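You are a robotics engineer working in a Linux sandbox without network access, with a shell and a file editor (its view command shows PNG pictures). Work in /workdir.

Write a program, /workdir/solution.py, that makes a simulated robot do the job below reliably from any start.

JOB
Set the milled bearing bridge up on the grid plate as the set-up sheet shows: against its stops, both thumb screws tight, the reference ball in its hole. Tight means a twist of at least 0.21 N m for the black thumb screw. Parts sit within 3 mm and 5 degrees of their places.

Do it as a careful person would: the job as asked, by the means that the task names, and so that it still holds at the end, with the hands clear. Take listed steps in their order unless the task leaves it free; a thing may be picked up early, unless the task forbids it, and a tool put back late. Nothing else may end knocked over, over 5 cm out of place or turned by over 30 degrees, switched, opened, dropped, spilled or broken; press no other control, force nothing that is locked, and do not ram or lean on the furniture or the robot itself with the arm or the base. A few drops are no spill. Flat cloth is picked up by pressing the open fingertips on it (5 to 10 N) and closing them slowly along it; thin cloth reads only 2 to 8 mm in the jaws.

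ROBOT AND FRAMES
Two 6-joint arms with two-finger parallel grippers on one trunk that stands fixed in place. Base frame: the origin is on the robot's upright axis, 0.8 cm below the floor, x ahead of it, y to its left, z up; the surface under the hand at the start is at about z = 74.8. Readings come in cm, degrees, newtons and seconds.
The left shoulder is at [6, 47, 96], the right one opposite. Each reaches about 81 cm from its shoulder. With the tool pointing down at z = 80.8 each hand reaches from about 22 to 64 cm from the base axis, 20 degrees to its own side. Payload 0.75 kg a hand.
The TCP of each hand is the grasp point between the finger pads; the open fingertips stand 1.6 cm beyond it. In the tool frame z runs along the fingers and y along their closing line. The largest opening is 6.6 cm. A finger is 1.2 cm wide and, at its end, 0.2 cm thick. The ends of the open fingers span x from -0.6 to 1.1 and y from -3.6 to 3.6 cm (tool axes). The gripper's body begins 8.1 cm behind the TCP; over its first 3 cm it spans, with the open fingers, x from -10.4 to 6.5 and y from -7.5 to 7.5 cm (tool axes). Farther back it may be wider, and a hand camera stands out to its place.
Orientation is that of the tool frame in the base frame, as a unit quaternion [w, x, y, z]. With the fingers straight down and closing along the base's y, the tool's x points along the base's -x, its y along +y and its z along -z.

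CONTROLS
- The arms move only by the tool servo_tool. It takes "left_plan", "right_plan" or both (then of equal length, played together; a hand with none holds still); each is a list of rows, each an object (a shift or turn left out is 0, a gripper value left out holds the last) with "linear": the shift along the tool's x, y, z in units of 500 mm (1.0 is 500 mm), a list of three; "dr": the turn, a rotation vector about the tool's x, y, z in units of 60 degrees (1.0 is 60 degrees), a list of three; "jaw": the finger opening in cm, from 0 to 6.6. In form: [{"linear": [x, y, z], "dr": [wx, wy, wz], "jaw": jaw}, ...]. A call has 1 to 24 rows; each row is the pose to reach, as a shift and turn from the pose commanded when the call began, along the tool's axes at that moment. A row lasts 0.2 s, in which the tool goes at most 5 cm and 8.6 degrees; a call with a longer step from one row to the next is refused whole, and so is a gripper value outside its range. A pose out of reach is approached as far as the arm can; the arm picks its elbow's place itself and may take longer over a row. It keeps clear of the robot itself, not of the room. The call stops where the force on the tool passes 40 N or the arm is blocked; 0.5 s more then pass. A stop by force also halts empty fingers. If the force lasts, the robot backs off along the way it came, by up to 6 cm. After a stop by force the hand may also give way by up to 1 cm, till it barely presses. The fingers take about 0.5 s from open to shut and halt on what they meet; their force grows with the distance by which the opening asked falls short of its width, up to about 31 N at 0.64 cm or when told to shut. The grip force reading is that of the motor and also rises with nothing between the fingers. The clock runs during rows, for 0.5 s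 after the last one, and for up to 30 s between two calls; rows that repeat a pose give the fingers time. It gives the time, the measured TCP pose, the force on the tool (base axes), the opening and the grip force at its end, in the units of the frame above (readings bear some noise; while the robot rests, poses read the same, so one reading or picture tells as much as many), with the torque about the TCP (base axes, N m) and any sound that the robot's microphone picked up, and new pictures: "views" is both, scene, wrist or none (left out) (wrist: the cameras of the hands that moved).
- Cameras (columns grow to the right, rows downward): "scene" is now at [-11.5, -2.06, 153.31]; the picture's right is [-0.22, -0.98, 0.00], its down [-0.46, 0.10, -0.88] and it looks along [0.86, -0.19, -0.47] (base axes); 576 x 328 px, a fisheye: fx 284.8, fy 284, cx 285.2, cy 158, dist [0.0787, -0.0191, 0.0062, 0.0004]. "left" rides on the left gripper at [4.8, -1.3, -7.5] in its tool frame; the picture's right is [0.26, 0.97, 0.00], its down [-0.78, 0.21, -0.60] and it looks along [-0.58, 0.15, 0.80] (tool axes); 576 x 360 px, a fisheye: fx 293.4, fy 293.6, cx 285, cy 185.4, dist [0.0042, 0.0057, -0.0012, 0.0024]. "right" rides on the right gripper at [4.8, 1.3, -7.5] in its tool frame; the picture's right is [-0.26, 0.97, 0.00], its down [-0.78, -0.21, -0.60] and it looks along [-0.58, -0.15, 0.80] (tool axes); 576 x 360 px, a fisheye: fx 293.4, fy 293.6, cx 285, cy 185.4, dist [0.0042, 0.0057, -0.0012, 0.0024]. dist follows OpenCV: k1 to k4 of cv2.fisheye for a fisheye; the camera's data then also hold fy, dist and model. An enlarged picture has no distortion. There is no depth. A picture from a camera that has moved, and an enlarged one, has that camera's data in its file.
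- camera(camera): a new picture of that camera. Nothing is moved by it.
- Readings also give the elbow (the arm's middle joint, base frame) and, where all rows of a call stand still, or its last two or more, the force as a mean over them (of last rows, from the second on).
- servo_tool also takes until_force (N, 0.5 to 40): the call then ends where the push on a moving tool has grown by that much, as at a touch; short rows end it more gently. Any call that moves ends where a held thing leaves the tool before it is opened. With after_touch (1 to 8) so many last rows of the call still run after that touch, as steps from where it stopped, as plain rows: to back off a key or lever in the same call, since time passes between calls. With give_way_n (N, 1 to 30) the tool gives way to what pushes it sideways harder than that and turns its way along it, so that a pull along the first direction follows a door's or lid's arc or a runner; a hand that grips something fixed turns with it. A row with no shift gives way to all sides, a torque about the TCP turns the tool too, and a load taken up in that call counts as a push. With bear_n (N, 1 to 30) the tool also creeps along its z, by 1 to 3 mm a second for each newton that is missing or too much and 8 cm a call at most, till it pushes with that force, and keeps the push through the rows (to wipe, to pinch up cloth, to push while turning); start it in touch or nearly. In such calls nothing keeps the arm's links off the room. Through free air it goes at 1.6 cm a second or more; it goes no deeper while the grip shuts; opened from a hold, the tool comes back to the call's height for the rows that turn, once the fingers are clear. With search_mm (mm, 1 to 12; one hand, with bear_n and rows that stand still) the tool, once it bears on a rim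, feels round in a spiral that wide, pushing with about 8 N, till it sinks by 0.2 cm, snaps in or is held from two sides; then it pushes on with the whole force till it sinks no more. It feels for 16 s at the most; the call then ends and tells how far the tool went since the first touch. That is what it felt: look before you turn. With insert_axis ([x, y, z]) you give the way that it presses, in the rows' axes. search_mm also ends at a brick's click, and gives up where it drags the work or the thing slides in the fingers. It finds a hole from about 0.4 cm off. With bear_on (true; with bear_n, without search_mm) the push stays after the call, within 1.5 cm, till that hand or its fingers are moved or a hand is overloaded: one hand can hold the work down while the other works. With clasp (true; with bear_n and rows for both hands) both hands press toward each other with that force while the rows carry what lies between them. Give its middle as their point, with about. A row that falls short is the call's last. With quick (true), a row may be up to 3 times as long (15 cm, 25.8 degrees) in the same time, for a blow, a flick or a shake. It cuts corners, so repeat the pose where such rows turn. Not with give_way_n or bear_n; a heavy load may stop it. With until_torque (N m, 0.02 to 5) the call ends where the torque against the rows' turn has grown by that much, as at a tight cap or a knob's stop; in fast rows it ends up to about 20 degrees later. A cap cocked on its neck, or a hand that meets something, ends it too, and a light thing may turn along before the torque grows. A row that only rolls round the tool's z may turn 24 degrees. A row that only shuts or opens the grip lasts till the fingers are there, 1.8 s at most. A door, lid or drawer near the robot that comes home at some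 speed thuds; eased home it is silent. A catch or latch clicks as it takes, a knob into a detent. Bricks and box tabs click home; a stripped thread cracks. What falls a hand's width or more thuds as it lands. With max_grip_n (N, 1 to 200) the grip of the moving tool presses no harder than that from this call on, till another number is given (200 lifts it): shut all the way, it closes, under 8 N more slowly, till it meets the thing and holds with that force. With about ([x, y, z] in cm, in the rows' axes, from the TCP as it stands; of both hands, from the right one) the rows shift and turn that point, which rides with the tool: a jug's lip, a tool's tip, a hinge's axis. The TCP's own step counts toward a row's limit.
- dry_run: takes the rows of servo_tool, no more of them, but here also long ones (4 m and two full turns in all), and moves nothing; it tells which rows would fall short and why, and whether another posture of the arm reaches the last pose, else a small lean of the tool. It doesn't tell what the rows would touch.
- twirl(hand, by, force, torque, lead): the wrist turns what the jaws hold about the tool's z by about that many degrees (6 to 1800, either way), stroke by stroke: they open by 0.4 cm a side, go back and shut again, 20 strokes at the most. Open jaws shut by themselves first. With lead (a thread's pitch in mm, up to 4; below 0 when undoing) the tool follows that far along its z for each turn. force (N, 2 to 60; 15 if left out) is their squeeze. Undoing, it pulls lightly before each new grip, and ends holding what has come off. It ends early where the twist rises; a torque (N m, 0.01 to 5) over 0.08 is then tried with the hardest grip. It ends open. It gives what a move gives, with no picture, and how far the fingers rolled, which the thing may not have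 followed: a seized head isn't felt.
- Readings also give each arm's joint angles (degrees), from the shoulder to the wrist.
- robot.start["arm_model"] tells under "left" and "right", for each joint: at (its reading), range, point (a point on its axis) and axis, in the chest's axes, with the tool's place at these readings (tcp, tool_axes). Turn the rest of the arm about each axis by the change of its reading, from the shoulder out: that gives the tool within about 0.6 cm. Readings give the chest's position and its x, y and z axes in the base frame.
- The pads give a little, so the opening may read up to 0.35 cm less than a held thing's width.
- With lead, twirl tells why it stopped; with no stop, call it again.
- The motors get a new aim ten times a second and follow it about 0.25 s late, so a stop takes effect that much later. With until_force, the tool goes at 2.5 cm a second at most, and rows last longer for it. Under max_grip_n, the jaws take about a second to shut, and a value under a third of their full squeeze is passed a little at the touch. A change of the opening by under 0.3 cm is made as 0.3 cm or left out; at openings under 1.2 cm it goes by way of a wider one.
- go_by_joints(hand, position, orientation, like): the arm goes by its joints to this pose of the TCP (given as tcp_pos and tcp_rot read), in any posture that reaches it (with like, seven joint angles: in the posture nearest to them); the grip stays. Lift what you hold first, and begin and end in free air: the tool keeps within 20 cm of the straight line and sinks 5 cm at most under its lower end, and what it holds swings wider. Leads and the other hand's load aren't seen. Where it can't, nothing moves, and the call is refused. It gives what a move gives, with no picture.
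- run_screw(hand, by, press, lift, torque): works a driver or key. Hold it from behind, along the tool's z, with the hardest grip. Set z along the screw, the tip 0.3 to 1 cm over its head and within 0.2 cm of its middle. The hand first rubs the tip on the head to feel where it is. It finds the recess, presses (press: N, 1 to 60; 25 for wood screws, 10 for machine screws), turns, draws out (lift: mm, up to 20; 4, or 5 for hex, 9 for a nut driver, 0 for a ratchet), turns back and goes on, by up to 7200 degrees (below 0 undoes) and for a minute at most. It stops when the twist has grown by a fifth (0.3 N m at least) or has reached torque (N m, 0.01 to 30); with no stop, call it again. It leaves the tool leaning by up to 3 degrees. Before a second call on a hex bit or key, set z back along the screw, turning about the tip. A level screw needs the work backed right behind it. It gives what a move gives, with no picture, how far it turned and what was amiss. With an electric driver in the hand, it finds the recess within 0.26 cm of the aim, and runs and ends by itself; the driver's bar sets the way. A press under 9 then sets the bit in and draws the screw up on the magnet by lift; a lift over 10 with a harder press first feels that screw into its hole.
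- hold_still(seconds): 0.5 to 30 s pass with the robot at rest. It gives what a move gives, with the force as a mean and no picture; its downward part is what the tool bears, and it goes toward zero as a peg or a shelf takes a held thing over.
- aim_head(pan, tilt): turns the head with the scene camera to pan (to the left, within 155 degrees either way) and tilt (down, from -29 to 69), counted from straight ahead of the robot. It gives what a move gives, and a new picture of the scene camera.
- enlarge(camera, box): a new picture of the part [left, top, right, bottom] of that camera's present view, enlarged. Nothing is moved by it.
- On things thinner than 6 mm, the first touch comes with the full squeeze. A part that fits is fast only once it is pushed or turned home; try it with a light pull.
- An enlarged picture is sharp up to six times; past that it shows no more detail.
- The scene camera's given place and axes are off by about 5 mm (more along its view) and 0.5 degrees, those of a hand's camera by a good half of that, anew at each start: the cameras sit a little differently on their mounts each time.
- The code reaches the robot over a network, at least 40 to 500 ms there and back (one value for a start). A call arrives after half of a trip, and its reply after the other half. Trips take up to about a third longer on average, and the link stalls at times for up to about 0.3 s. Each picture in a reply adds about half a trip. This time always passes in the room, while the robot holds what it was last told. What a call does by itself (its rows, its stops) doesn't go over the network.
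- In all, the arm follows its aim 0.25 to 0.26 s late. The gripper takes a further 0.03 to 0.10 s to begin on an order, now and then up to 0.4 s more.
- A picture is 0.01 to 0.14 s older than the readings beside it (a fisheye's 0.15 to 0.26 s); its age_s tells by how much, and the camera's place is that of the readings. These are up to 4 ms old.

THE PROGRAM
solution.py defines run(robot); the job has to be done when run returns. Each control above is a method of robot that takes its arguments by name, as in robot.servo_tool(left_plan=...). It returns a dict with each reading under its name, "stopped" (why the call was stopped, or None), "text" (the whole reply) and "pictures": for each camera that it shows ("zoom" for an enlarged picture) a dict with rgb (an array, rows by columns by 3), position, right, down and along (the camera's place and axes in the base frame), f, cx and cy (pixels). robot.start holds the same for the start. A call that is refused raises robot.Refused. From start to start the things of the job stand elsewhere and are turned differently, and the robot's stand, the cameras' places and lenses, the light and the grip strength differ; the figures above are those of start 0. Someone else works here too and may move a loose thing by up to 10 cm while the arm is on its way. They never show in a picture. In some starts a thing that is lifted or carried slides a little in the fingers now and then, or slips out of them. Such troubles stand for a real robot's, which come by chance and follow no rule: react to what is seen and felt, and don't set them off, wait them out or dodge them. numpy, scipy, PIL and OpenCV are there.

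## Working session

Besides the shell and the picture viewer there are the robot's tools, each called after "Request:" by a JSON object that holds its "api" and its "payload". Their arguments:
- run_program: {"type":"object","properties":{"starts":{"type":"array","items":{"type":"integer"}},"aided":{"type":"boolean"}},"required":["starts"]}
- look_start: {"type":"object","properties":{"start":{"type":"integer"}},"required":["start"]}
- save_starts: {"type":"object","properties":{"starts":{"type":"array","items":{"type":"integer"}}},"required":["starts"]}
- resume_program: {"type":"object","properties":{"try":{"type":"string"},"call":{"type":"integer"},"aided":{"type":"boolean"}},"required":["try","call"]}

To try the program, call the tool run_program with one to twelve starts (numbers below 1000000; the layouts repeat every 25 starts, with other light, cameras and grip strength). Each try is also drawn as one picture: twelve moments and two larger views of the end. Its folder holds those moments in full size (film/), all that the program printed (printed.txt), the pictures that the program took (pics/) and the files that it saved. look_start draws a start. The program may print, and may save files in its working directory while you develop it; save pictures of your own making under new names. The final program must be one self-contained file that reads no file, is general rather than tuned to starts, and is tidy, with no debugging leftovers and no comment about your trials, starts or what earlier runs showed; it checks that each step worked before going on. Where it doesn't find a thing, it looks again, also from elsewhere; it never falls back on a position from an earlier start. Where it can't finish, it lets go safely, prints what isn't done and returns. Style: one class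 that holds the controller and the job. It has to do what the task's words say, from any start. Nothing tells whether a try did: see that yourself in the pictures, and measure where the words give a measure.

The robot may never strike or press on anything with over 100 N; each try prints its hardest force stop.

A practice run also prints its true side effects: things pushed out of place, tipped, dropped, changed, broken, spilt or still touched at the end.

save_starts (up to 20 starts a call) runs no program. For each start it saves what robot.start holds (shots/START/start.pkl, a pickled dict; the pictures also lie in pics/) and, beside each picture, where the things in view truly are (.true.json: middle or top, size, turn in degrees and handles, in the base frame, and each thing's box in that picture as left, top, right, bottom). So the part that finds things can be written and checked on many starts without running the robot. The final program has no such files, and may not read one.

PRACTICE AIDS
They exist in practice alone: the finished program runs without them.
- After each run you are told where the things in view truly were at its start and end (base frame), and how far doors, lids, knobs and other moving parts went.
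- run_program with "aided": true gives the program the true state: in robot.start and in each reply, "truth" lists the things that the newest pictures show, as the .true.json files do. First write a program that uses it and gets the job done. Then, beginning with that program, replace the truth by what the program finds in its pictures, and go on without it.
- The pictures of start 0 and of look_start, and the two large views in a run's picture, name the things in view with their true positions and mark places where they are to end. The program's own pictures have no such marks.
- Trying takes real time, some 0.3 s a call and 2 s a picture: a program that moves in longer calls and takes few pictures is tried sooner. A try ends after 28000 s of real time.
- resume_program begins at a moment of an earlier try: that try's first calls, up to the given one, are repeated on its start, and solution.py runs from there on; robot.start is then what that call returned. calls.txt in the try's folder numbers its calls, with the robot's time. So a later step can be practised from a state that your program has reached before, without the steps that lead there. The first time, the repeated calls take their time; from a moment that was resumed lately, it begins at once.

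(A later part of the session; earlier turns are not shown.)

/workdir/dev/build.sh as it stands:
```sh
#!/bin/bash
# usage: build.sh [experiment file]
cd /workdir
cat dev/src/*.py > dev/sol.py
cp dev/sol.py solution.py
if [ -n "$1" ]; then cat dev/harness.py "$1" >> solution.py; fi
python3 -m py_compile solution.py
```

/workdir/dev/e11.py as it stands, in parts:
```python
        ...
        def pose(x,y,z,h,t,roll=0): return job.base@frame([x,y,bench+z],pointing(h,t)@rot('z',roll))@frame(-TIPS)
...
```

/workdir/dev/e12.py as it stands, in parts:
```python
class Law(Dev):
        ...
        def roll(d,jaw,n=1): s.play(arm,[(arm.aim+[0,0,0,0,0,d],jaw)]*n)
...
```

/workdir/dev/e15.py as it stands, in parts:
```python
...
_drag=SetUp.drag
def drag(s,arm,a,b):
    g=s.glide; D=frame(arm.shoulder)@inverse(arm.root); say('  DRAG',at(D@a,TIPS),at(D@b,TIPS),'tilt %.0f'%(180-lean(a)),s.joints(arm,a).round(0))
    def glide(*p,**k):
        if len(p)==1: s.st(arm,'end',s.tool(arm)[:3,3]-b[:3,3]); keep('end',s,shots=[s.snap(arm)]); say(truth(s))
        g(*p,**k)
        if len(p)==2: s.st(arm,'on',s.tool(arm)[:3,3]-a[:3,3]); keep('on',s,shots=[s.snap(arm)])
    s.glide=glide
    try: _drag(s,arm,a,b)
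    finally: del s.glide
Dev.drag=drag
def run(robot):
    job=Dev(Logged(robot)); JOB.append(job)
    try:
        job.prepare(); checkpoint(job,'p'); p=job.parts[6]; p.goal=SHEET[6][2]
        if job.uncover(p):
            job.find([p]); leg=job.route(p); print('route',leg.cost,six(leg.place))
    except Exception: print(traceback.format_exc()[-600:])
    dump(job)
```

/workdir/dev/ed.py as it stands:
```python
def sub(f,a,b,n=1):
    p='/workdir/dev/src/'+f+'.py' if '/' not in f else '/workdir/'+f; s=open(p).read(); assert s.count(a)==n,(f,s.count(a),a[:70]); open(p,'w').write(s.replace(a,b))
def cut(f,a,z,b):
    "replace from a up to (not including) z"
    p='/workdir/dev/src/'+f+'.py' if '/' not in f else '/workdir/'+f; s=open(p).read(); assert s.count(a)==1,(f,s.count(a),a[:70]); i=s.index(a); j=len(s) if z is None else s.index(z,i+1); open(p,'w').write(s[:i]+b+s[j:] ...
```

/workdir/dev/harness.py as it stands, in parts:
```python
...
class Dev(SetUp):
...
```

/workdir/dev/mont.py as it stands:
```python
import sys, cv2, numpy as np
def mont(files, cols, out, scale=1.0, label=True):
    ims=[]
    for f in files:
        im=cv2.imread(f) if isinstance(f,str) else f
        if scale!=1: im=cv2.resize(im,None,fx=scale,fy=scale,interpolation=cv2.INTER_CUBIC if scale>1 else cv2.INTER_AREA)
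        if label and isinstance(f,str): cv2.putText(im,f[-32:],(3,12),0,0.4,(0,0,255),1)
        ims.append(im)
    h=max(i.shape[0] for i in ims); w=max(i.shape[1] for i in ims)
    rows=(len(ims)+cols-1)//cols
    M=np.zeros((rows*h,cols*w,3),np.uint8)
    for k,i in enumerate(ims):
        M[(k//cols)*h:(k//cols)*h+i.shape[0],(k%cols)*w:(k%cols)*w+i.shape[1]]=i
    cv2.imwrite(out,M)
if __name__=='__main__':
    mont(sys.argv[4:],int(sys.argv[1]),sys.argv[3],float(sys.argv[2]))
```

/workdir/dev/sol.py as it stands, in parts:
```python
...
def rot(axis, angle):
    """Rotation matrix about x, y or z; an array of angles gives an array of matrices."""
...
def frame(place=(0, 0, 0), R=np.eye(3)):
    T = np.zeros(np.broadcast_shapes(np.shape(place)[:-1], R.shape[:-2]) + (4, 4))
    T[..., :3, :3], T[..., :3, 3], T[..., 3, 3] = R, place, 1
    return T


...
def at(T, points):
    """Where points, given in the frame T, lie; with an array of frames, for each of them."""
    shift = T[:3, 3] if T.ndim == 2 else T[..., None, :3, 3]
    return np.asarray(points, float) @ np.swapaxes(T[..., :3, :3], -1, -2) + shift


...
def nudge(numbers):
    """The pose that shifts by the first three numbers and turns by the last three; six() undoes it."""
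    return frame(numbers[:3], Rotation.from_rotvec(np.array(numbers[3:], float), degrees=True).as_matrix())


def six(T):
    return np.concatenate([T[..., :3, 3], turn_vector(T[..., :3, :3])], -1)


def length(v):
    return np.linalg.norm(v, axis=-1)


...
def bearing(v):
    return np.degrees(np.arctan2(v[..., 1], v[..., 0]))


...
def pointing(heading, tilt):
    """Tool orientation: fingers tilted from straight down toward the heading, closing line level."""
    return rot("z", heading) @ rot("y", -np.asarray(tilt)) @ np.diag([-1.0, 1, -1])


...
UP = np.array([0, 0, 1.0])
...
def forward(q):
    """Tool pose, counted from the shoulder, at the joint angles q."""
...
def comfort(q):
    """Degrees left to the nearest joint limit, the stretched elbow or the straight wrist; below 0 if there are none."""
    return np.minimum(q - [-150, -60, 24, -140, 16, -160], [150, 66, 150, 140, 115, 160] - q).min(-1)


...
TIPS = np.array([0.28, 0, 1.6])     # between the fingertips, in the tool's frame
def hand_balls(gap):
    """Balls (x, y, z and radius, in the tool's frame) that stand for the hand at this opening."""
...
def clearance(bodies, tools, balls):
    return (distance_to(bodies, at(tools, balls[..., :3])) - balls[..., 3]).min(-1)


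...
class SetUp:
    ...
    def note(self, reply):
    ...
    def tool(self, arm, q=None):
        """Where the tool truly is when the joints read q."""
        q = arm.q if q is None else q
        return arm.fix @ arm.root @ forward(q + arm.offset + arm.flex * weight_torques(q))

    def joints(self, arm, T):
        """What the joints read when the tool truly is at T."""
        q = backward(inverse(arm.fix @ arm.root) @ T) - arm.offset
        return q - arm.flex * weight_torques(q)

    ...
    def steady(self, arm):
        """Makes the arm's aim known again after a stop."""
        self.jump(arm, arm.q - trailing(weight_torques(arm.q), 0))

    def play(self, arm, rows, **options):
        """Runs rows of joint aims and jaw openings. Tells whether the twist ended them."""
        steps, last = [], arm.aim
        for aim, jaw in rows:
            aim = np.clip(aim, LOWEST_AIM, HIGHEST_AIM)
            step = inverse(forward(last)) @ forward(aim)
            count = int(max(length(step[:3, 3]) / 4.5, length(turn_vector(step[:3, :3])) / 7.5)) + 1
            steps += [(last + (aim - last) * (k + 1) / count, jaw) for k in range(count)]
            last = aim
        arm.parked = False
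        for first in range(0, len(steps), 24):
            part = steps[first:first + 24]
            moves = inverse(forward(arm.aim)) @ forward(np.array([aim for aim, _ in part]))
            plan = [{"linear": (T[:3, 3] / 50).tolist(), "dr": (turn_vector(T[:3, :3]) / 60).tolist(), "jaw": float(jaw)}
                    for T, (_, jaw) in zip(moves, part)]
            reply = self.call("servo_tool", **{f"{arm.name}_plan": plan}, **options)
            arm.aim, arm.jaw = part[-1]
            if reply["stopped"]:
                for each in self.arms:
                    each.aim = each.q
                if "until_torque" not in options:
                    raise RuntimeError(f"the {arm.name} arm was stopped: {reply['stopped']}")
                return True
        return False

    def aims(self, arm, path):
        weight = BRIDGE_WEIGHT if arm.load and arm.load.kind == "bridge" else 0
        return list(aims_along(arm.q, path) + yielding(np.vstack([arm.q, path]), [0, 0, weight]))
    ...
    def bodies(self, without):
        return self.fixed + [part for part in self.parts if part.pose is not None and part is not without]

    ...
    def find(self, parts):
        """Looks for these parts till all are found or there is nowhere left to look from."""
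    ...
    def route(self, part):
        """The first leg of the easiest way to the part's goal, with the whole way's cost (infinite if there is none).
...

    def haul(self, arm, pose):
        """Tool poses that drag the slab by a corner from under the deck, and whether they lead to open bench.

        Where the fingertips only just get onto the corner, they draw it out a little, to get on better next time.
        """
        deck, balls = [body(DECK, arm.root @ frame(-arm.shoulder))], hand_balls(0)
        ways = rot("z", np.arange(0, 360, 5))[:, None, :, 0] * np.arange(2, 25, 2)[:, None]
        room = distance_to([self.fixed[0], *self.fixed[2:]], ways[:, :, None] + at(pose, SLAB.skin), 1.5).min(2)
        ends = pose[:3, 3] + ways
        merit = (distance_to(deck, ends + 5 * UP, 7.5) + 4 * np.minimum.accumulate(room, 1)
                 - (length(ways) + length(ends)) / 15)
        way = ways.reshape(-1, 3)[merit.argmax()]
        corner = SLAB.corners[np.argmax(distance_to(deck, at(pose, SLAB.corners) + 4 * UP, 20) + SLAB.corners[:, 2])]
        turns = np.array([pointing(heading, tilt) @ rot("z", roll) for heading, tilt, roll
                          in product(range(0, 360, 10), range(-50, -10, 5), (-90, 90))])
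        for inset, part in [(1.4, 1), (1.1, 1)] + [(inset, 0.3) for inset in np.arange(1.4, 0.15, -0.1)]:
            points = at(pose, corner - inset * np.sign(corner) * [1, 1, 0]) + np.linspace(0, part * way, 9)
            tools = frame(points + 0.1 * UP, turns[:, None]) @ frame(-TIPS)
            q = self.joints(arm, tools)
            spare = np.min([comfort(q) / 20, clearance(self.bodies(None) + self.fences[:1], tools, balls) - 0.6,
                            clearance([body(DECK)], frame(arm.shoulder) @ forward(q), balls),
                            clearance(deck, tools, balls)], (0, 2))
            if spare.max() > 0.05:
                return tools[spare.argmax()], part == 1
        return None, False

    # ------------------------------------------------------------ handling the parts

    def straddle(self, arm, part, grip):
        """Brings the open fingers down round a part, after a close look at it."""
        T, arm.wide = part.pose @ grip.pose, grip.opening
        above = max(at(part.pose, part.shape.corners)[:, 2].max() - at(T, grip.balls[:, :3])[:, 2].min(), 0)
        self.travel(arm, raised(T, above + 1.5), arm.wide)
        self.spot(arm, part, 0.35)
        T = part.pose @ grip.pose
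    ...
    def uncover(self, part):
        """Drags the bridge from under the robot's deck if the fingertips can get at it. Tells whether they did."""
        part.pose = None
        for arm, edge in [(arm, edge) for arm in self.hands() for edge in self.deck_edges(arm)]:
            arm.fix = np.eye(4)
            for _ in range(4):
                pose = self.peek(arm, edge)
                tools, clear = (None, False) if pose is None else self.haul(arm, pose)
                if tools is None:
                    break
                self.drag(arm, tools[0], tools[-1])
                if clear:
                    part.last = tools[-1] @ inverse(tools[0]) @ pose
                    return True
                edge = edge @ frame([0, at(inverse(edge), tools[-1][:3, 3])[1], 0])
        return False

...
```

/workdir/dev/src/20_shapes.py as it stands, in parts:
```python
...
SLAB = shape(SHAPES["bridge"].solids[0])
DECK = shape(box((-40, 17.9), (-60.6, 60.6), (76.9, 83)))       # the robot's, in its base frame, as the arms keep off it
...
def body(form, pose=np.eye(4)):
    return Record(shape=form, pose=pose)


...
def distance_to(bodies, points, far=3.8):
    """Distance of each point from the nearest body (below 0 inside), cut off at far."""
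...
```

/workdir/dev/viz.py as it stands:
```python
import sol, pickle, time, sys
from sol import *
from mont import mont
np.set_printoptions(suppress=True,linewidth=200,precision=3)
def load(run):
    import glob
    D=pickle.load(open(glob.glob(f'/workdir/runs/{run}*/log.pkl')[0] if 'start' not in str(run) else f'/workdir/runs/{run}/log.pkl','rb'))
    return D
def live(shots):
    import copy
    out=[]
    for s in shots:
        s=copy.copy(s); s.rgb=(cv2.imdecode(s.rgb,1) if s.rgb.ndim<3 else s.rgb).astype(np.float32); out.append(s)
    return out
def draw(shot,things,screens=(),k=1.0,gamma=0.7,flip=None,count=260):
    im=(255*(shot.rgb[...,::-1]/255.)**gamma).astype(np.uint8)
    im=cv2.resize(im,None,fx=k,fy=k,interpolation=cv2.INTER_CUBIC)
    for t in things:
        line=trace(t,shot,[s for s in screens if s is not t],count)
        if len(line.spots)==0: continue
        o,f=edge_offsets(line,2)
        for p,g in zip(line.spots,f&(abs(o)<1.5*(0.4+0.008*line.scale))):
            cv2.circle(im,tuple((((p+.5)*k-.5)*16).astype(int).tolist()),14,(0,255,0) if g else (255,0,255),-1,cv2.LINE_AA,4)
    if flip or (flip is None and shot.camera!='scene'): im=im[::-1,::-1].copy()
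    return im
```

Request:
{"api": "run_program", "payload": {"starts": [5,41,574,502,530,555], "aided": true}}

```text
start 5: the program ran to its end; ended at 326 s after 91 calls; force stops 0; side effects: none; picture: runs/042_start5/film.png
truly, at the start (base frame, cm): blue support middle [57.2, -13.1, 76.6], turned -125.0 degrees; red stop pin middle [54.8, -16.6, 77.5], turned -125.0 degrees; blue support middle [52.4, -20.0, 76.6], turned -125.0 degrees; red stop pin middle [61.1, -15.9, 77.5], turned -125.0 degrees; blue support middle [58.7, -19.3, 76.6], turned -125.0 degrees; red stop pin middle [56.3, -22.8, 77.5], turned -125.0 degrees; reference ball middle [53.9, -26.2, 78.5], turned -125.0 degrees; yellow clamp middle [27.0, -62.1, 77.7], turned -125.0 degrees; black thumb screw middle [20.4, -71.4, 78.5], turned -125.0 degrees; black thumb screw middle [24.8, -74.5, 78.5], turned -125.0 degrees; leaflet middle [42.6, -81.5, 87.6], turned -128.0 degrees
truly, at the end (base frame, cm): reference ball middle [53.9, -26.2, 78.5], turned -125.0 degrees; milled bearing bridge middle [12.1, -53.7, 75.9], turned -132.0 degrees; yellow clamp middle [27.0, -62.1, 77.7], turned -125.0 degrees; yellow clamp middle [31.4, -65.3, 77.7], turned -125.0 degrees; black thumb screw middle [20.4, -71.4, 78.5], turned -125.0 degrees; black thumb screw middle [24.8, -74.5, 78.5], turned -125.0 degrees

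start 41: the program ran to its end; ended at 140 s after 45 calls; force stops 0; side effects: none; picture: runs/042_start41/film.png
truly, at the start (base frame, cm): blue support middle [55.5, -10.6, 76.6], turned -124.0 degrees; red stop pin middle [53.2, -14.1, 77.6], turned -124.0 degrees; blue support middle [50.9, -17.6, 76.6], turned -124.0 degrees; red stop pin middle [59.5, -13.3, 77.6], turned -124.0 degrees; blue support middle [57.2, -16.8, 76.6], turned -124.0 degrees; red stop pin middle [54.8, -20.3, 77.6], turned -124.0 degrees; reference ball middle [52.5, -23.8, 78.6], turned -124.0 degrees; yellow clamp middle [26.7, -60.5, 77.7], turned -124.0 degrees; black thumb screw middle [20.5, -69.9, 78.5], turned -124.0 degrees; black thumb screw middle [24.9, -72.9, 78.5], turned -124.0 degrees
truly, at the end (base frame, cm): reference ball middle [52.5, -23.8, 78.6], turned -124.0 degrees; milled bearing bridge middle [13.7, -54.6, 75.9], turned -110.0 degrees; yellow clamp middle [26.7, -60.5, 77.7], turned -124.0 degrees; yellow clamp middle [31.2, -63.5, 77.7], turned -124.0 degrees; black thumb screw middle [20.5, -69.9, 78.5], turned -124.0 degrees; black thumb screw middle [24.9, -72.9, 78.5], turned -124.0 degrees

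start 574: the program ran to its end; ended at 223 s after 73 calls; force stops 0; side effects: none; picture: runs/042_start574/film.png
truly, at the start (base frame, cm): red stop pin middle [54.2, -15.7, 77.3], turned -126.0 degrees; reference ball middle [53.0, -25.3, 78.3], turned -126.0 degrees; yellow clamp middle [25.5, -60.8, 77.4], turned -126.0 degrees; yellow clamp middle [29.8, -64.0, 77.4], turned -126.0 degrees; black thumb screw middle [18.7, -69.9, 78.2], turned -126.0 degrees; black thumb screw middle [23.1, -73.1, 78.2], turned -126.0 degrees; leaflet middle [45.5, -76.6, 87.3], turned -139.0 degrees
truly, at the end (base frame, cm): blue support middle [56.7, -12.4, 76.3], turned -126.0 degrees; red stop pin middle [54.2, -15.7, 77.3], turned -126.0 degrees; blue support middle [51.7, -19.1, 76.3], turned -126.0 degrees; red stop pin middle [60.5, -15.2, 77.3], turned -126.0 degrees; blue support middle [58.0, -18.6, 76.3], turned -126.0 degrees; red stop pin middle [55.5, -22.0, 77.3], turned -126.0 degrees; reference ball middle [53.0, -25.3, 78.3], turned -126.0 degrees; yellow clamp middle [25.5, -60.8, 77.4], turned -126.0 degrees; yellow clamp middle [29.8, -64.0, 77.4], turned -126.0 degrees; black thumb screw middle [18.7, -69.9, 78.2], turned -126.0 degrees; black thumb screw middle [23.1, -73.1, 78.2], turned -126.0 degrees; set-up sheet middle [68.5, -35.2, 87.3], turned -122.0 degrees
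route inf [-0.05 -0.5   2.    0.    0.    0.  ]

start 502: the program ran to its end; ended at 330 s after 97 calls; force stops 0; side effects: none; picture: runs/042_start502/film.png
truly, at the start (base frame, cm): blue support middle [55.6, -14.3, 76.3], turned -127.0 degrees; red stop pin middle [53.1, -17.6, 77.3], turned -127.0 degrees; reference ball middle [51.8, -27.2, 78.3], turned -127.0 degrees; yellow clamp middle [23.6, -62.2, 77.4], turned -127.0 degrees; yellow clamp middle [27.9, -65.5, 77.4], turned -127.0 degrees; black thumb screw middle [16.8, -71.2, 78.2], turned -127.0 degrees; black thumb screw middle [21.0, -74.5, 78.2], turned -127.0 degrees; leaflet middle [42.9, -76.0, 87.3], turned -126.0 degrees
truly, at the end (base frame, cm): reference ball middle [51.8, -27.2, 78.3], turned -127.0 degrees; milled bearing bridge middle [8.2, -55.9, 75.7], turned -94.0 degrees; yellow clamp middle [23.6, -62.2, 77.4], turned -127.0 degrees; yellow clamp middle [27.9, -65.5, 77.4], turned -127.0 degrees; black thumb screw middle [16.8, -71.2, 78.2], turned -127.0 degrees; black thumb screw middle [21.0, -74.5, 78.2], turned -127.0 degrees; leaflet middle [42.9, -76.0, 87.3], turned -126.0 degrees
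route 9.005466768756923 [-0.05 -0.5   2.    0.    0.    0.  ]

start 530: the program ran to its end; ended at 373 s after 100 calls; force stops 0; side effects: none; picture: runs/042_start530/film.png
truly, at the start (base frame, cm): blue support middle [57.2, -13.2, 76.5], turned -125.0 degrees; red stop pin middle [54.8, -16.6, 77.5], turned -125.0 degrees; blue support middle [52.4, -20.0, 76.5], turned -125.0 degrees; red stop pin middle [61.2, -15.9, 77.5], turned -125.0 degrees; red stop pin middle [56.3, -22.8, 77.5], turned -125.0 degrees; reference ball middle [53.9, -26.2, 78.5], turned -125.0 degrees; yellow clamp middle [27.0, -62.1, 77.6], turned -125.0 degrees; black thumb screw middle [20.4, -71.4, 78.4], turned -125.0 degrees; black thumb screw middle [24.8, -74.5, 78.4], turned -125.0 degrees; leaflet middle [42.6, -81.5, 87.5], turned -128.0 degrees
truly, at the end (base frame, cm): reference ball middle [53.9, -26.2, 78.5], turned -125.0 degrees; milled bearing bridge middle [12.1, -53.8, 75.9], turned -132.0 degrees; yellow clamp middle [27.0, -62.1, 77.6], turned -125.0 degrees; yellow clamp middle [31.4, -65.3, 77.6], turned -125.0 degrees; black thumb screw middle [20.4, -71.4, 78.4], turned -125.0 degrees; black thumb screw middle [24.8, -74.5, 78.4], turned -125.0 degrees

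start 555: the program ran to its end; ended at 369 s after 106 calls; force stops 0; side effects: none; picture: runs/042_start555/film.png
truly, at the start (base frame, cm): blue support middle [57.2, -13.2, 76.5], turned -125.0 degrees; red stop pin middle [54.8, -16.6, 77.4], turned -125.0 degrees; blue support middle [52.4, -20.0, 76.5], turned -125.0 degrees; red stop pin middle [61.2, -15.9, 77.4], turned -125.0 degrees; reference ball middle [53.9, -26.2, 78.5], turned -125.0 degrees; yellow clamp middle [27.0, -62.1, 77.6], turned -125.0 degrees; yellow clamp middle [31.4, -65.3, 77.6], turned -125.0 degrees; black thumb screw middle [20.4, -71.4, 78.4], turned -125.0 degrees; black thumb screw middle [24.8, -74.5, 78.4], turned -125.0 degrees; leaflet middle [42.6, -81.5, 87.5], turned -128.0 degrees
truly, at the end (base frame, cm): reference ball middle [53.9, -26.2, 78.5], turned -125.0 degrees; milled bearing bridge middle [12.1, -53.8, 75.8], turned -132.0 degrees; yellow clamp middle [27.0, -62.1, 77.6], turned -125.0 degrees; yellow clamp middle [31.4, -65.3, 77.6], turned -125.0 degrees; black thumb screw middle [20.4, -71.4, 78.4], turned -125.0 degrees; black thumb screw middle [24.8, -74.5, 78.4], turned -125.0 degrees
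```

```bash
cd /workdir && cp dev/final_031.py solution.py; for s in 5 41 574 502; do echo == $s; sed -n '/CHECK/,$p' runs/042_start$s/trace.txt | grep -v -E "^\{|fit\[" | cut -c1-150 | head -12; done
```

```text
== 5
CHECKPOINT p call 37 t 79.3
#39 PEEK 7s (array([ 21.36, -20.24, -95.27]), np.float64(1.4)) [([12.1, -53.7, 75.9], -132.0)]
  DRAG [ 18.17 -50.85  75.33] [ 22.39 -45.77  75.33] tilt 40 [-11.  24. 139.  -5.  57. -92.]
  #44 on [-7.06  1.31  1.99] gap 0.0 F [ 2. -3. -2.]
#48 PEEK 8s (array([ 25.6 , -16.84, 172.73]), np.float64(1.4)) [([12.1, -53.7, 75.9], -132.0)]
  DRAG [ 18.17 -50.89  75.33] [ 22.01 -46.27  75.33] tilt 40 [-11.  24. 139.  -5.  57. -92.]
  #53 on [-6.47  1.27  2.  ] gap 0.0 F [ 2. -4. -1.]
#57 PEEK 6s (array([ 21.23, -20.09, -95.27]), np.float64(1.6)) [([12.1, -53.7, 75.9], -132.0)]
  DRAG [ 18.23 -50.84  75.33] [ 22.45 -45.77  75.33] tilt 40 [-11.  24. 139.  -5.  58. -92.]
  #62 on [-7.06  1.38  2.05] gap 0.0 F [ 1. -1. -1.]
#66 PEEK 6s (array([ 21.18, -20.12, -95.27]), np.float64(1.6)) [([12.1, -53.7, 75.9], -132.0)]
  DRAG [ 18.23 -50.78  75.33] [ 22.45 -45.71  75.33] tilt 40 [-11.  24. 139.  -5.  57. -92.]
== 41
CHECKPOINT p call 36 t 76.4
#38 PEEK 6s (array([  26.12,  -13.82, -164.77]), np.float64(0.8)) [([13.7, -54.6, 75.9], -110.0)]
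#40 PEEK 6s None [([13.7, -54.6, 75.9], -110.0)]
#43 PEEK 7s (array([  26.15,  -13.89, -166.77]), np.float64(1.8)) [([13.7, -54.6, 75.9], -110.0)]
#45 PEEK 6s None [([13.7, -54.6, 75.9], -110.0)]
== 574
CHECKPOINT p call 51 t 134.9
#54 PEEK 8s (array([ 18.08, -19.3 , -89.85]), np.float64(2.0)) [([13.9, -50.1, 75.6], -127.0)]
  DRAG [ 17.94 -46.26  75.37] [ 31.1  -31.2   75.35] tilt 35 [  5.  21. 143.  -3.  50. -85.]
  #62 on [-20.19   2.21   2.93] gap 0.0 F [-2.  1. -1.]
  #70 found scene bridge 3s [ -5.9 -10.1   1.7 -28.5   4.3   5.4]
== 502
CHECKPOINT p call 51 t 132.8
#54 PEEK 6s None [([8.2, -55.9, 75.7], -94.0)]
#56 PEEK 6s None [([8.2, -55.9, 75.7], -94.0)]
#59 PEEK 7s (array([  27.97,  -15.52, -146.75]), np.float64(2.4)) [([8.2, -55.9, 75.7], -94.0)]
  DRAG [ 10.6  -61.51  75.38] [ 10.13 -73.5   75.38] tilt 50 [-101.   32.  134.   24.   66.  -83.]
  #66 on [10.12  9.93  2.6 ] gap 0.0 F [ 4.  2. -4.]
  #75 found scene bridge 3s [ -5.9 -10.2   1.7 -29.1   4.2   5.2] [-4.9 -8.   2.  36.   0.1  0. ]
   !!#89 servo_tool None ["right hand out of reach, approached as far as the arm can: row 12 (row 12: the arm would meet the robot's body; short by 0.
  #94 found right bridge 10s [ 29.3   8.4   1.9 -35.5   0.4   3.6]
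```

```bash
cd /workdir/dev; python3 - <<'E'
from viz import *
for r,ns in (('042_start574',range(56,63)),('042_start502',range(61,67)),('042_start5',range(41,45))):
    D=load(r); job=object.__new__(SetUp); job.__dict__.update(D['state']); a=job.arms[1]; a.fix=np.eye(4); print(r)
    for e in D['log']:
        if e['n'] in ns and e['name']=='servo_tool':
            job.note(e['r']); print(e['n'],len(e['kw']['right_plan']),at(job.tool(a),TIPS).round(2),a.wrench[:3],[(x['centre'],x['yaw']) for x in e['r'].get('truth',[]) if 'bridge' in x['name']])
E
```

```text
042_start574
56 2 [ 15.3  -11.53   7.29] [ 3.7 -0.9 -5.8] [([13.9, -50.1, 75.6], -127.0)]
57 24 [ 16.92 -13.24   0.86] [3.5 1.1 4.9] [([13.9, -50.1, 75.6], -127.0)]
58 2 [ 16.97 -13.34   0.71] [ 6.   1.  -3.6] [([13.9, -50.1, 75.6], -127.0)]
59 24 [ 11.27 -13.08   0.08] [-6.5 -1.9  3.9] [([13.9, -50.1, 75.6], -127.0)]
60 24 [ -1.17 -12.44  -0.39] [-8.5 -4.4  3.5] [([13.9, -50.1, 75.6], -127.0)]
61 10 [ -2.7  -12.28  -0.34] [ 0.   0.1 -2. ] [([13.9, -50.1, 75.6], -127.0)]
62 7 [ -3.57 -11.63   2.19] [ 2.4  1.1 -1. ] [([13.9, -50.1, 75.6], -127.0)]
042_start502
61 7 [34.11 -9.12  6.77] [-0.1 -3.6 -1.2] [([8.2, -55.9, 75.7], -94.0)]
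62 24 [31.9  -9.19  0.11] [-1.6 -4.2  2.9] [([8.2, -55.9, 75.7], -94.0)]
63 2 [31.78 -9.21  0.09] [-0.4 -3.  -3.5] [([8.2, -55.9, 75.7], -94.0)]
64 24 [37.09 -5.05 -0.71] [0.1 7.3 4.4] [([8.2, -55.9, 75.7], -94.0)]
65 15 [40.94 -1.86 -0.69] [-1.1  2.3 -0.5] [([8.2, -55.9, 75.7], -94.0)]
66 10 [41.86 -1.48  1.84] [-0.9 -4.8 -4.2] [([8.2, -55.9, 75.7], -94.0)]
042_start5
41 11 [ 18.56 -11.85   6.32] [ 1.2 -0.1  1.9] [([12.1, -53.7, 75.9], -132.0)]
42 24 [ 19.77 -13.9   -0.3 ] [ 2.9 -0.6 -1. ] [([12.1, -53.7, 75.9], -132.0)]
43 22 [ 13.29 -13.42  -1.08] [-5.  -0.6 -0.7] [([12.1, -53.7, 75.9], -132.0)]
44 8 [ 12.79 -12.74   1.24] [-3.1  0.3 -2.3] [([12.1, -53.7, 75.9], -132.0)]
```

```bash
cd /workdir; grep -h '!!' runs/042_start*/trace.txt | cut -c1-330; grep -c "out of reach" runs/02[89]_start*/trace.txt | grep -v ":0"; cd dev; python3 - <<'E'
from viz import *
for r in ('042_start574','042_start502'):
    D=load(r); job=object.__new__(SetUp); job.__dict__.update(D['state']); a=job.arms[1]; print(r,a.offset,a.flex); C=None; o=[]
    for e in D['log']:
        kw=e['kw']
        if e['name']=='go_by_joints' and kw['hand']=='right': C=frame(kw['position'],Rotation.from_quat(np.roll(kw['orientation'],-1)).as_matrix())
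        elif 'right_plan' in kw: p=kw['right_plan'][-1]; C=C@nudge(np.r_[50*np.array(p['linear']),60*np.array(p['dr'])])
        else: continue
        job.note(e['r']); o.append('%d%s:%.1f'%(e['n'],e['name'][0],length(a.told[:3,3]-C[:3,3])))
    print(*o)
E
```

```text
   !!#50 servo_tool None ["right hand out of reach, approached as far as the arm can: row 12 (row 12: the arm would meet the robot's body; short by 0.5 cm and 2.0 degrees)"]
   !!#89 servo_tool None ["right hand out of reach, approached as far as the arm can: row 12 (row 12: the arm would meet the robot's body; short by 0.4 cm and 1.0 degrees)"]
   !!#49 servo_tool None ["right hand out of reach, approached as far as the arm can: row 20 (row 20: the arm would meet the robot's body; short by 0.6 cm and 1.0 degrees)"]
042_start574 [-0.602 -0.303  0.269  3.621  0.551 -5.17 ] [ 0.     0.021  0.004  0.009 -0.062  0.   ]
2g:0.6 6s:0.4 8s:0.6 10s:0.6 12s:0.5 14s:0.4 15s:0.5 17s:0.6 18g:0.8 30s:0.7 31s:0.8 33s:0.5 35s:0.6 37s:0.3 39s:1.5 41s:1.5 42s:0.1 43s:0.4 45s:0.8 46s:1.4 48s:1.0 49s:1.5 50s:1.3 52s:1.4 53s:1.1 55s:1.1 56s:1.0 57s:1.4 58s:1.1 59s:1.3 60s:1.1 61s:1.0 62s:0.9 64s:0.7 65g:0.6 66g:0.3 71s:0.2 72s:0.5
042_start502 [ 0.729  0.023  0.234 -1.044 -3.47   0.047] [ 0.     0.008 -0.016 -0.001 -0.075  0.   ]
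2g:0.6 7s:0.4 9s:0.6 11s:0.6 13s:0.4 15s:0.4 16s:0.5 18s:0.7 19g:0.7 31s:0.7 32s:0.7 34s:0.4 36s:0.5 38s:0.2 40s:1.4 42s:1.4 43s:0.1 44s:0.3 46s:0.8 47s:1.2 49s:0.6 50s:1.6 52s:0.8 53s:0.4 55s:0.7 57s:1.6 58s:2.1 60s:2.1 61s:2.1 62s:2.1 63s:2.0 64s:2.4 65s:2.8 66s:2.9 68s:2.8 69g:0.3 76s:0.2 77s:0.7 79s:0.4 81s:0.6 82g:0.9 83g:0.8 89s:1.4 91s:0.9 93s:1.0 95s:1.1 96s:0.9
```

```bash
cd /workdir/dev; python3 - <<'E'
from ed import *
sub('50_control','''                return True
        return False
''','''                return True
            if f" {len(plan)} (row " in reply["text"]:      # the last row fell short
                self.steady(arm)
        return False
''')
cut('70_job','    def haul(self, arm, pose):','    # ------------------------------------------------------------ handling','''    def haul(self, arm, pose, edge):
        """Tool poses that drag the slab by a corner from under this edge, and whether they lead to open bench.

        Where the fingertips only just get onto the corner, they draw it out a little, to get on better next time.
        """
        deck, balls = [body(DECK, arm.root @ frame(-arm.shoulder))], hand_balls(0)
        headings = bearing(edge[:3, 0]) + np.arange(-70, 71, 5)
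        ways = rot("z", headings)[:, None, :, 0] * np.arange(2, 25, 2)[:, None]
        room = distance_to([self.fixed[0], *self.fixed[2:]], ways[:, :, None] + at(pose, SLAB.skin), 1.5).min(2)
        ends = pose[:3, 3] + ways
        merit = (distance_to(deck, ends + 5 * UP, 7.5) + 4 * np.minimum.accumulate(room, 1)
                 - (length(ways) + length(ends)) / 15)
        way = ways.reshape(-1, 3)[merit.argmax()]
        corner = SLAB.corners[np.argmax(at(pose, SLAB.corners) @ (edge[:3, 0] + UP))]
        turns = np.array([pointing(heading, tilt) @ rot("z", roll) for heading, tilt, roll
                          in product(headings, range(-52, -15, 4), self.rolls)])
        for inset, part in [(1.4, 1), (1.1, 1)] + [(inset, 0.3) for inset in np.arange(1.4, 0.15, -0.1)]:
            points = at(pose, corner - inset * np.sign(corner) * [1, 1, 0]) + np.linspace(0, part * way, 9)
            tools = frame(points, turns[:, None]) @ frame(-self.tip)
            q = self.joints(arm, tools)
            spare = np.min([comfort(q) / 20, clearance(self.bodies(None) + self.fences[:1], tools, balls) - 0.6,
                            clearance([body(DECK)], frame(arm.shoulder) @ forward(q), balls),
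                            clearance(deck, tools, balls)], (0, 2))
            if spare.max() > 0:
                return tools[spare.argmax()], part == 1
        return None, False

''')
sub('70_job','self.haul(arm, pose)','self.haul(arm, pose, edge)')
sub('dev/e15.py','len(p)==2','len(p)==3'); sub('dev/e15.py','len(p)==1','len(p)==2')
sub('dev/e15.py','''    try: _drag(s,arm,a,b)
''','''    s.rolls,s.tip=((0,),np.array([-.22,0,1.6])) if len(s.rolls)==2 else ((90,-90),np.array([.28,0,1.73]))
    try: _drag(s,arm,a,b)
''')
sub('dev/e15.py','Dev.drag=drag','Dev.drag=drag; Dev.rolls,Dev.tip=(90,-90),np.array([.28,0,1.73])')
sub('dev/e15.py',"            job.find([p]); leg=job.route(p); print('route',leg.cost,six(leg.place))","            job.uncover(p)")
E
cd ..; bash dev/build.sh dev/e15.py
```

```text
(no output)
```

Request:
{"api": "run_program", "payload": {"starts": [5,41,574,502], "aided": true}}

```text
start 5: the program ran to its end; ended at 308 s after 94 calls; force stops 0; side effects: none; picture: runs/043_start5/film.png
truly, at the start (base frame, cm): blue support middle [57.2, -13.1, 76.6], turned -125.0 degrees; red stop pin middle [54.8, -16.6, 77.5], turned -125.0 degrees; blue support middle [52.4, -20.0, 76.6], turned -125.0 degrees; red stop pin middle [61.1, -15.9, 77.5], turned -125.0 degrees; blue support middle [58.7, -19.3, 76.6], turned -125.0 degrees; red stop pin middle [56.3, -22.8, 77.5], turned -125.0 degrees; reference ball middle [53.9, -26.2, 78.5], turned -125.0 degrees; yellow clamp middle [27.0, -62.1, 77.7], turned -125.0 degrees; black thumb screw middle [20.4, -71.4, 78.5], turned -125.0 degrees; black thumb screw middle [24.8, -74.5, 78.5], turned -125.0 degrees; leaflet middle [42.6, -81.5, 87.6], turned -128.0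 degrees
truly, at the end (base frame, cm): reference ball middle [53.9, -26.2, 78.5], turned -125.0 degrees; milled bearing bridge middle [12.1, -53.7, 75.9], turned -132.0 degrees; yellow clamp middle [27.0, -62.1, 77.7], turned -125.0 degrees; yellow clamp middle [31.4, -65.3, 77.7], turned -125.0 degrees; black thumb screw middle [20.4, -71.4, 78.5], turned -125.0 degrees; black thumb screw middle [24.8, -74.5, 78.5], turned -125.0 degrees

start 41: the program ran to its end; ended at 427 s after 134 calls; force stops 0; side effects: none; picture: runs/043_start41/film.png
truly, at the start (base frame, cm): blue support middle [55.5, -10.6, 76.6], turned -124.0 degrees; red stop pin middle [53.2, -14.1, 77.6], turned -124.0 degrees; blue support middle [50.9, -17.6, 76.6], turned -124.0 degrees; red stop pin middle [59.5, -13.3, 77.6], turned -124.0 degrees; blue support middle [57.2, -16.8, 76.6], turned -124.0 degrees; red stop pin middle [54.8, -20.3, 77.6], turned -124.0 degrees; reference ball middle [52.5, -23.8, 78.6], turned -124.0 degrees; yellow clamp middle [26.7, -60.5, 77.7], turned -124.0 degrees; black thumb screw middle [20.5, -69.9, 78.5], turned -124.0 degrees; black thumb screw middle [24.9, -72.9, 78.5], turned -124.0 degrees
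truly, at the end (base frame, cm): reference ball middle [52.5, -23.8, 78.6], turned -124.0 degrees; milled bearing bridge middle [13.7, -54.6, 75.9], turned -110.0 degrees; yellow clamp middle [26.7, -60.5, 77.7], turned -124.0 degrees; yellow clamp middle [31.2, -63.5, 77.7], turned -124.0 degrees; black thumb screw middle [20.5, -69.9, 78.5], turned -124.0 degrees; black thumb screw middle [24.9, -72.9, 78.5], turned -124.0 degrees

start 574: the program ran to its end; ended at 226 s after 76 calls; force stops 0; side effects: none; picture: runs/043_start574/film.png
truly, at the start (base frame, cm): red stop pin middle [54.2, -15.7, 77.3], turned -126.0 degrees; reference ball middle [53.0, -25.3, 78.3], turned -126.0 degrees; yellow clamp middle [25.5, -60.8, 77.4], turned -126.0 degrees; yellow clamp middle [29.8, -64.0, 77.4], turned -126.0 degrees; black thumb screw middle [18.7, -69.9, 78.2], turned -126.0 degrees; black thumb screw middle [23.1, -73.1, 78.2], turned -126.0 degrees; leaflet middle [45.5, -76.6, 87.3], turned -139.0 degrees
truly, at the end (base frame, cm): reference ball middle [53.0, -25.3, 78.3], turned -126.0 degrees; milled bearing bridge middle [13.9, -50.1, 75.6], turned -127.0 degrees; yellow clamp middle [25.5, -60.8, 77.4], turned -126.0 degrees; yellow clamp middle [29.8, -64.0, 77.4], turned -126.0 degrees; black thumb screw middle [18.7, -69.9, 78.2], turned -126.0 degrees; black thumb screw middle [23.1, -73.1, 78.2], turned -126.0 degrees; set-up sheet middle [68.5, -35.2, 87.3], turned -122.0 degrees

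start 502: the program ran to its end; ended at 212 s after 67 calls; force stops 0; side effects: none; picture: runs/043_start502/film.png
truly, at the start (base frame, cm): blue support middle [55.6, -14.3, 76.3], turned -127.0 degrees; red stop pin middle [53.1, -17.6, 77.3], turned -127.0 degrees; reference ball middle [51.8, -27.2, 78.3], turned -127.0 degrees; yellow clamp middle [23.6, -62.2, 77.4], turned -127.0 degrees; yellow clamp middle [27.9, -65.5, 77.4], turned -127.0 degrees; black thumb screw middle [16.8, -71.2, 78.2], turned -127.0 degrees; black thumb screw middle [21.0, -74.5, 78.2], turned -127.0 degrees; leaflet middle [42.9, -76.0, 87.3], turned -126.0 degrees
truly, at the end (base frame, cm): reference ball middle [51.8, -27.2, 78.3], turned -127.0 degrees; milled bearing bridge middle [8.5, -66.8, 75.7], turned -97.0 degrees; yellow clamp middle [23.6, -62.2, 77.4], turned -127.0 degrees; yellow clamp middle [27.9, -65.5, 77.4], turned -127.0 degrees; black thumb screw middle [16.8, -71.2, 78.2], turned -127.0 degrees; black thumb screw middle [21.0, -74.5, 78.2], turned -127.0 degrees; leaflet middle [42.9, -76.0, 87.3], turned -126.0 degrees; tape measure middle [27.9, -108.7, 77.4], turned -87.0 degrees
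```

```bash
cd /workdir && cp dev/final_031.py solution.py; for s in 5 41 574 502; do echo == $s; sed -n '/CHECK/,$p' runs/043_start$s/trace.txt | grep -v -E "^\{|fit\[" | sed 's/array//; s/np.float64//; s/  */ /g' | cut -c1-130 | head -16; done
```

```text
== 5
CHECKPOINT p call 37 t 79.8
#39 PEEK 7s (([ 21.25, -20.38, -95.36]), (1.2)) [([12.1, -53.7, 75.9], -132.0)]
 DRAG [ 17.92 -50.86 75.18] [ 22.16 -45.81 75.19] tilt 40 [ -8. 25. 140. -7. 57. -93.]
 #42 on [-0.08 0.1 0.41] gap 0.0 F [-1. 2. -1.]
 #44 end [ 0. 0.01 -0.3 ] gap 0.0 F [ 1. -3. -1.]
[([12.1, -53.7, 75.9], -132.0)]
#49 PEEK 7s (([ 21.27, -20.36, -95.36]), (1.2)) [([12.1, -53.7, 75.9], -132.0)]
 DRAG [ 17.87 -50.85 75.4 ] [ 22.11 -45.79 75.41] tilt 40 [ -9. 25. 139. -7. 57. -3.]
 !!#51 servo_tool None ["right hand out of reach, approached as far as the arm can: row 21 (row 21: the arm would meet the robot's
 #51 on [-0.54 0.75 1. ] gap 0.0 F [-2. 3. 4.]
 #53 end [-0.3 0.57 0.09] gap 0.0 F [-2. 3. -4.]
[([12.1, -53.7, 75.9], -132.0)]
#57 PEEK 7s (([ 25.56, -16.95, 172.64]), (1.2)) [([12.1, -53.7, 75.9], -132.0)]
 DRAG [ 17.91 -50.96 75.18] [ 22.15 -45.9 75.19] tilt 40 [ -8. 25. 140. -7. 57. -93.]
 #61 on [-0.33 0.48 0.89] gap 0.0 F [ 2. -3. 1.]
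 #63 end [-0.31 0.45 0.1 ] gap 0.0 F [ 4. -4. -0.]
== 41
CHECKPOINT p call 36 t 77.7
#38 PEEK 6s (([ 26.08, -13.62, -164.7 ]), (1.0)) [([13.7, -54.6, 75.9], -110.0)]
 DRAG [ 17.72 -50.04 75.5 ] [ 21.32 -43.81 75.51] tilt 40 [ -8. 24. 140. -5. 56. 88.]
 #41 on [-0.07 0.22 0.44] gap 0.0 F [-2. 4. -0.]
 #43 end [ 0.02 0.01 -0.2 ] gap 0.0 F [ 2. -2. 2.]
[([13.7, -54.6, 75.9], -110.0)]
#48 PEEK 7s (([ 23.17, -18.6 , -76.7 ]), (1.0)) [([13.7, -54.6, 75.9], -110.0)]
 DRAG [ 17.75 -49.78 75.72] [ 21.88 -43.88 75.73] tilt 40 [-12. 24. 139. -0. 57. 0.]
 !!#50 servo_tool None ["right hand out of reach, approached as far as the arm can: row 21 (row 21: the arm would meet the robot's
 #50 on [-0.34 0.74 0.94] gap 0.0 F [-1. 4. 5.]
 #53 end [-0.13 0.42 -0. ] gap 0.0 F [ 5. -5. 0.]
[([13.7, -54.6, 75.9], -110.0)]
#57 PEEK 7s (([ 23.18, -18.59, -76.7 ]), (1.0)) [([13.7, -54.6, 75.9], -110.0)]
 DRAG [ 17.7 -50.1 75.5] [ 21.83 -44.2 75.51] tilt 40 [ -8. 24. 140. -5. 56. 88.]
 #60 on [-0.23 0.45 0.74] gap 0.0 F [ 0. -0. 4.]
 #63 end [-0.09 0.31 -0.03] gap 0.0 F [ 0. -2. -1.]
== 574
CHECKPOINT p call 51 t 137.2
#54 PEEK 7s (([ 18.15, -19.34, -89.83]), (2.0)) [([13.9, -50.1, 75.6], -127.0)]
 DRAG [ 18.02 -46.26 75.37] [ 30.88 -30.94 75.35] tilt 36 [ 3. 22. 143. -2. 51. -84.]
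 #58 on [0.3 0.54 1.63] gap 0.0 F [-3. 1. 1.]
 #62 end [ 0.6 -0.1 0.45] gap 0.0 F [-1. 1. -2.]
[([13.9, -50.1, 75.6], -127.0)]
#67 PEEK 6s (([ 18.15, -19.34, -89.83]), (2.0)) [([13.9, -50.1, 75.6], -127.0)]
 DRAG [ 17.56 -46.26 75.59] [ 30.42 -30.94 75.56] tilt 40 [ 2. 25. 140. -2. 54. 6.]
 !!#70 servo_tool None ["right hand out of reach, approached as far as the arm can: row 1 (row 1: the arm would meet the robot's b
 #70 on [0.1 0.82 1.97] gap 0.0 F [-3. 3. 5.]
 #74 end [ 0.58 -0.04 0.54] gap 0.0 F [ 3. -2. 0.]
[([13.9, -50.1, 75.6], -127.0)]
== 502
CHECKPOINT p call 37 t 80.5
#39 PEEK 7s None []
#41 PEEK 6s None []
#44 PEEK 6s (([ 27.95, -15.59, -146.8 ]), (2.4)) [([8.2, -55.9, 75.7], -94.0)]
 DRAG [ 10.53 -61.58 75.39] [ 10.53 -73.58 75.38] tilt 52 [-106. 33. 135. 27. 66. -83.]
 #47 on [0.15 0.05 0.35] gap 0.0 F [ 1. 0. -1.]
 #50 end [-0.07 -0.28 -0.59] gap 0.0 F [ 2. -0. -3.]
[([8.2, -55.9, 75.7], -94.0)]
#55 PEEK 6s None [([8.2, -55.9, 75.7], -94.0)]
#57 PEEK 6s None [([8.2, -55.9, 75.7], -94.0)]
#60 PEEK 6s (([ 27.95, -15.59, -146.8 ]), (2.4)) [([8.2, -55.9, 75.7], -94.0)]
 DRAG [ 11.11 -61.55 75.66] [ 11.11 -73.55 75.65] tilt 44 [-101. 27. 138. 25. 60. 9.]
 #62 on [0.1 0.13 0.4 ] gap 0.0 F [ 2. 1. -1.]
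 #65 end [-0.33 -0.34 -0.12] gap 0.0 F [-7. -5. 12.]
[([8.5, -66.8, 75.7], -97.0)]
```

```bash
cd /workdir && ls && ls dev dev/src && cat dev/build.sh && cmp solution.py dev/final_031.py && echo same && wc -l solution.py dev/src/*
```

```text
__pycache__
dev
pics
runs
shots
solution.py
start0
dev:
an1.py
an10.py
an11.py
an12.py
an13.py
an14.py
an2.py
an3.py
an4.py
an5.py
an6.py
an7.py
an8.py
an9.py
brm.py
build.sh
core.py
deck.py
dip.py
dr.py
e1.py
e10.py
e11.py
e12.py
e13.py
e14.py
e15.py
e2.py
e3.py
e4.py
e5.py
e6.py
e7.py
e8.py
e9.py
ed.py
elib.py
ent.py
fin.py
final_031.py
geo0.py
harness.py
held.py
lay.py
lib0.py
mont.py
pg.py
pk.py
plan.py
sg.py
show.py
sol.py
src
src_old
src_v1
src_v2
src_v3
src_v4
src_v5
st.py
tow.py
tr.py
tw.py
und.py
viz.py

dev/src:
00_head.py
10_geom.py
20_shapes.py
30_vision.py
40_fit.py
45_grips.py
50_control.py
60_see.py
70_job.py
#!/bin/bash
# usage: build.sh [experiment file]
cd /workdir
cat dev/src/*.py > dev/sol.py
cp dev/sol.py solution.py
if [ -n "$1" ]; then cat dev/harness.py "$1" >> solution.py; fi
python3 -m py_compile solution.py
same
  1516 solution.py
    14 dev/src/00_head.py
   170 dev/src/10_geom.py
   143 dev/src/20_shapes.py
   140 dev/src/30_vision.py
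   178 dev/src/40_fit.py
    95 dev/src/45_grips.py
   170 dev/src/50_control.py
   261 dev/src/60_see.py
   444 dev/src/70_job.py
  3131 total
```

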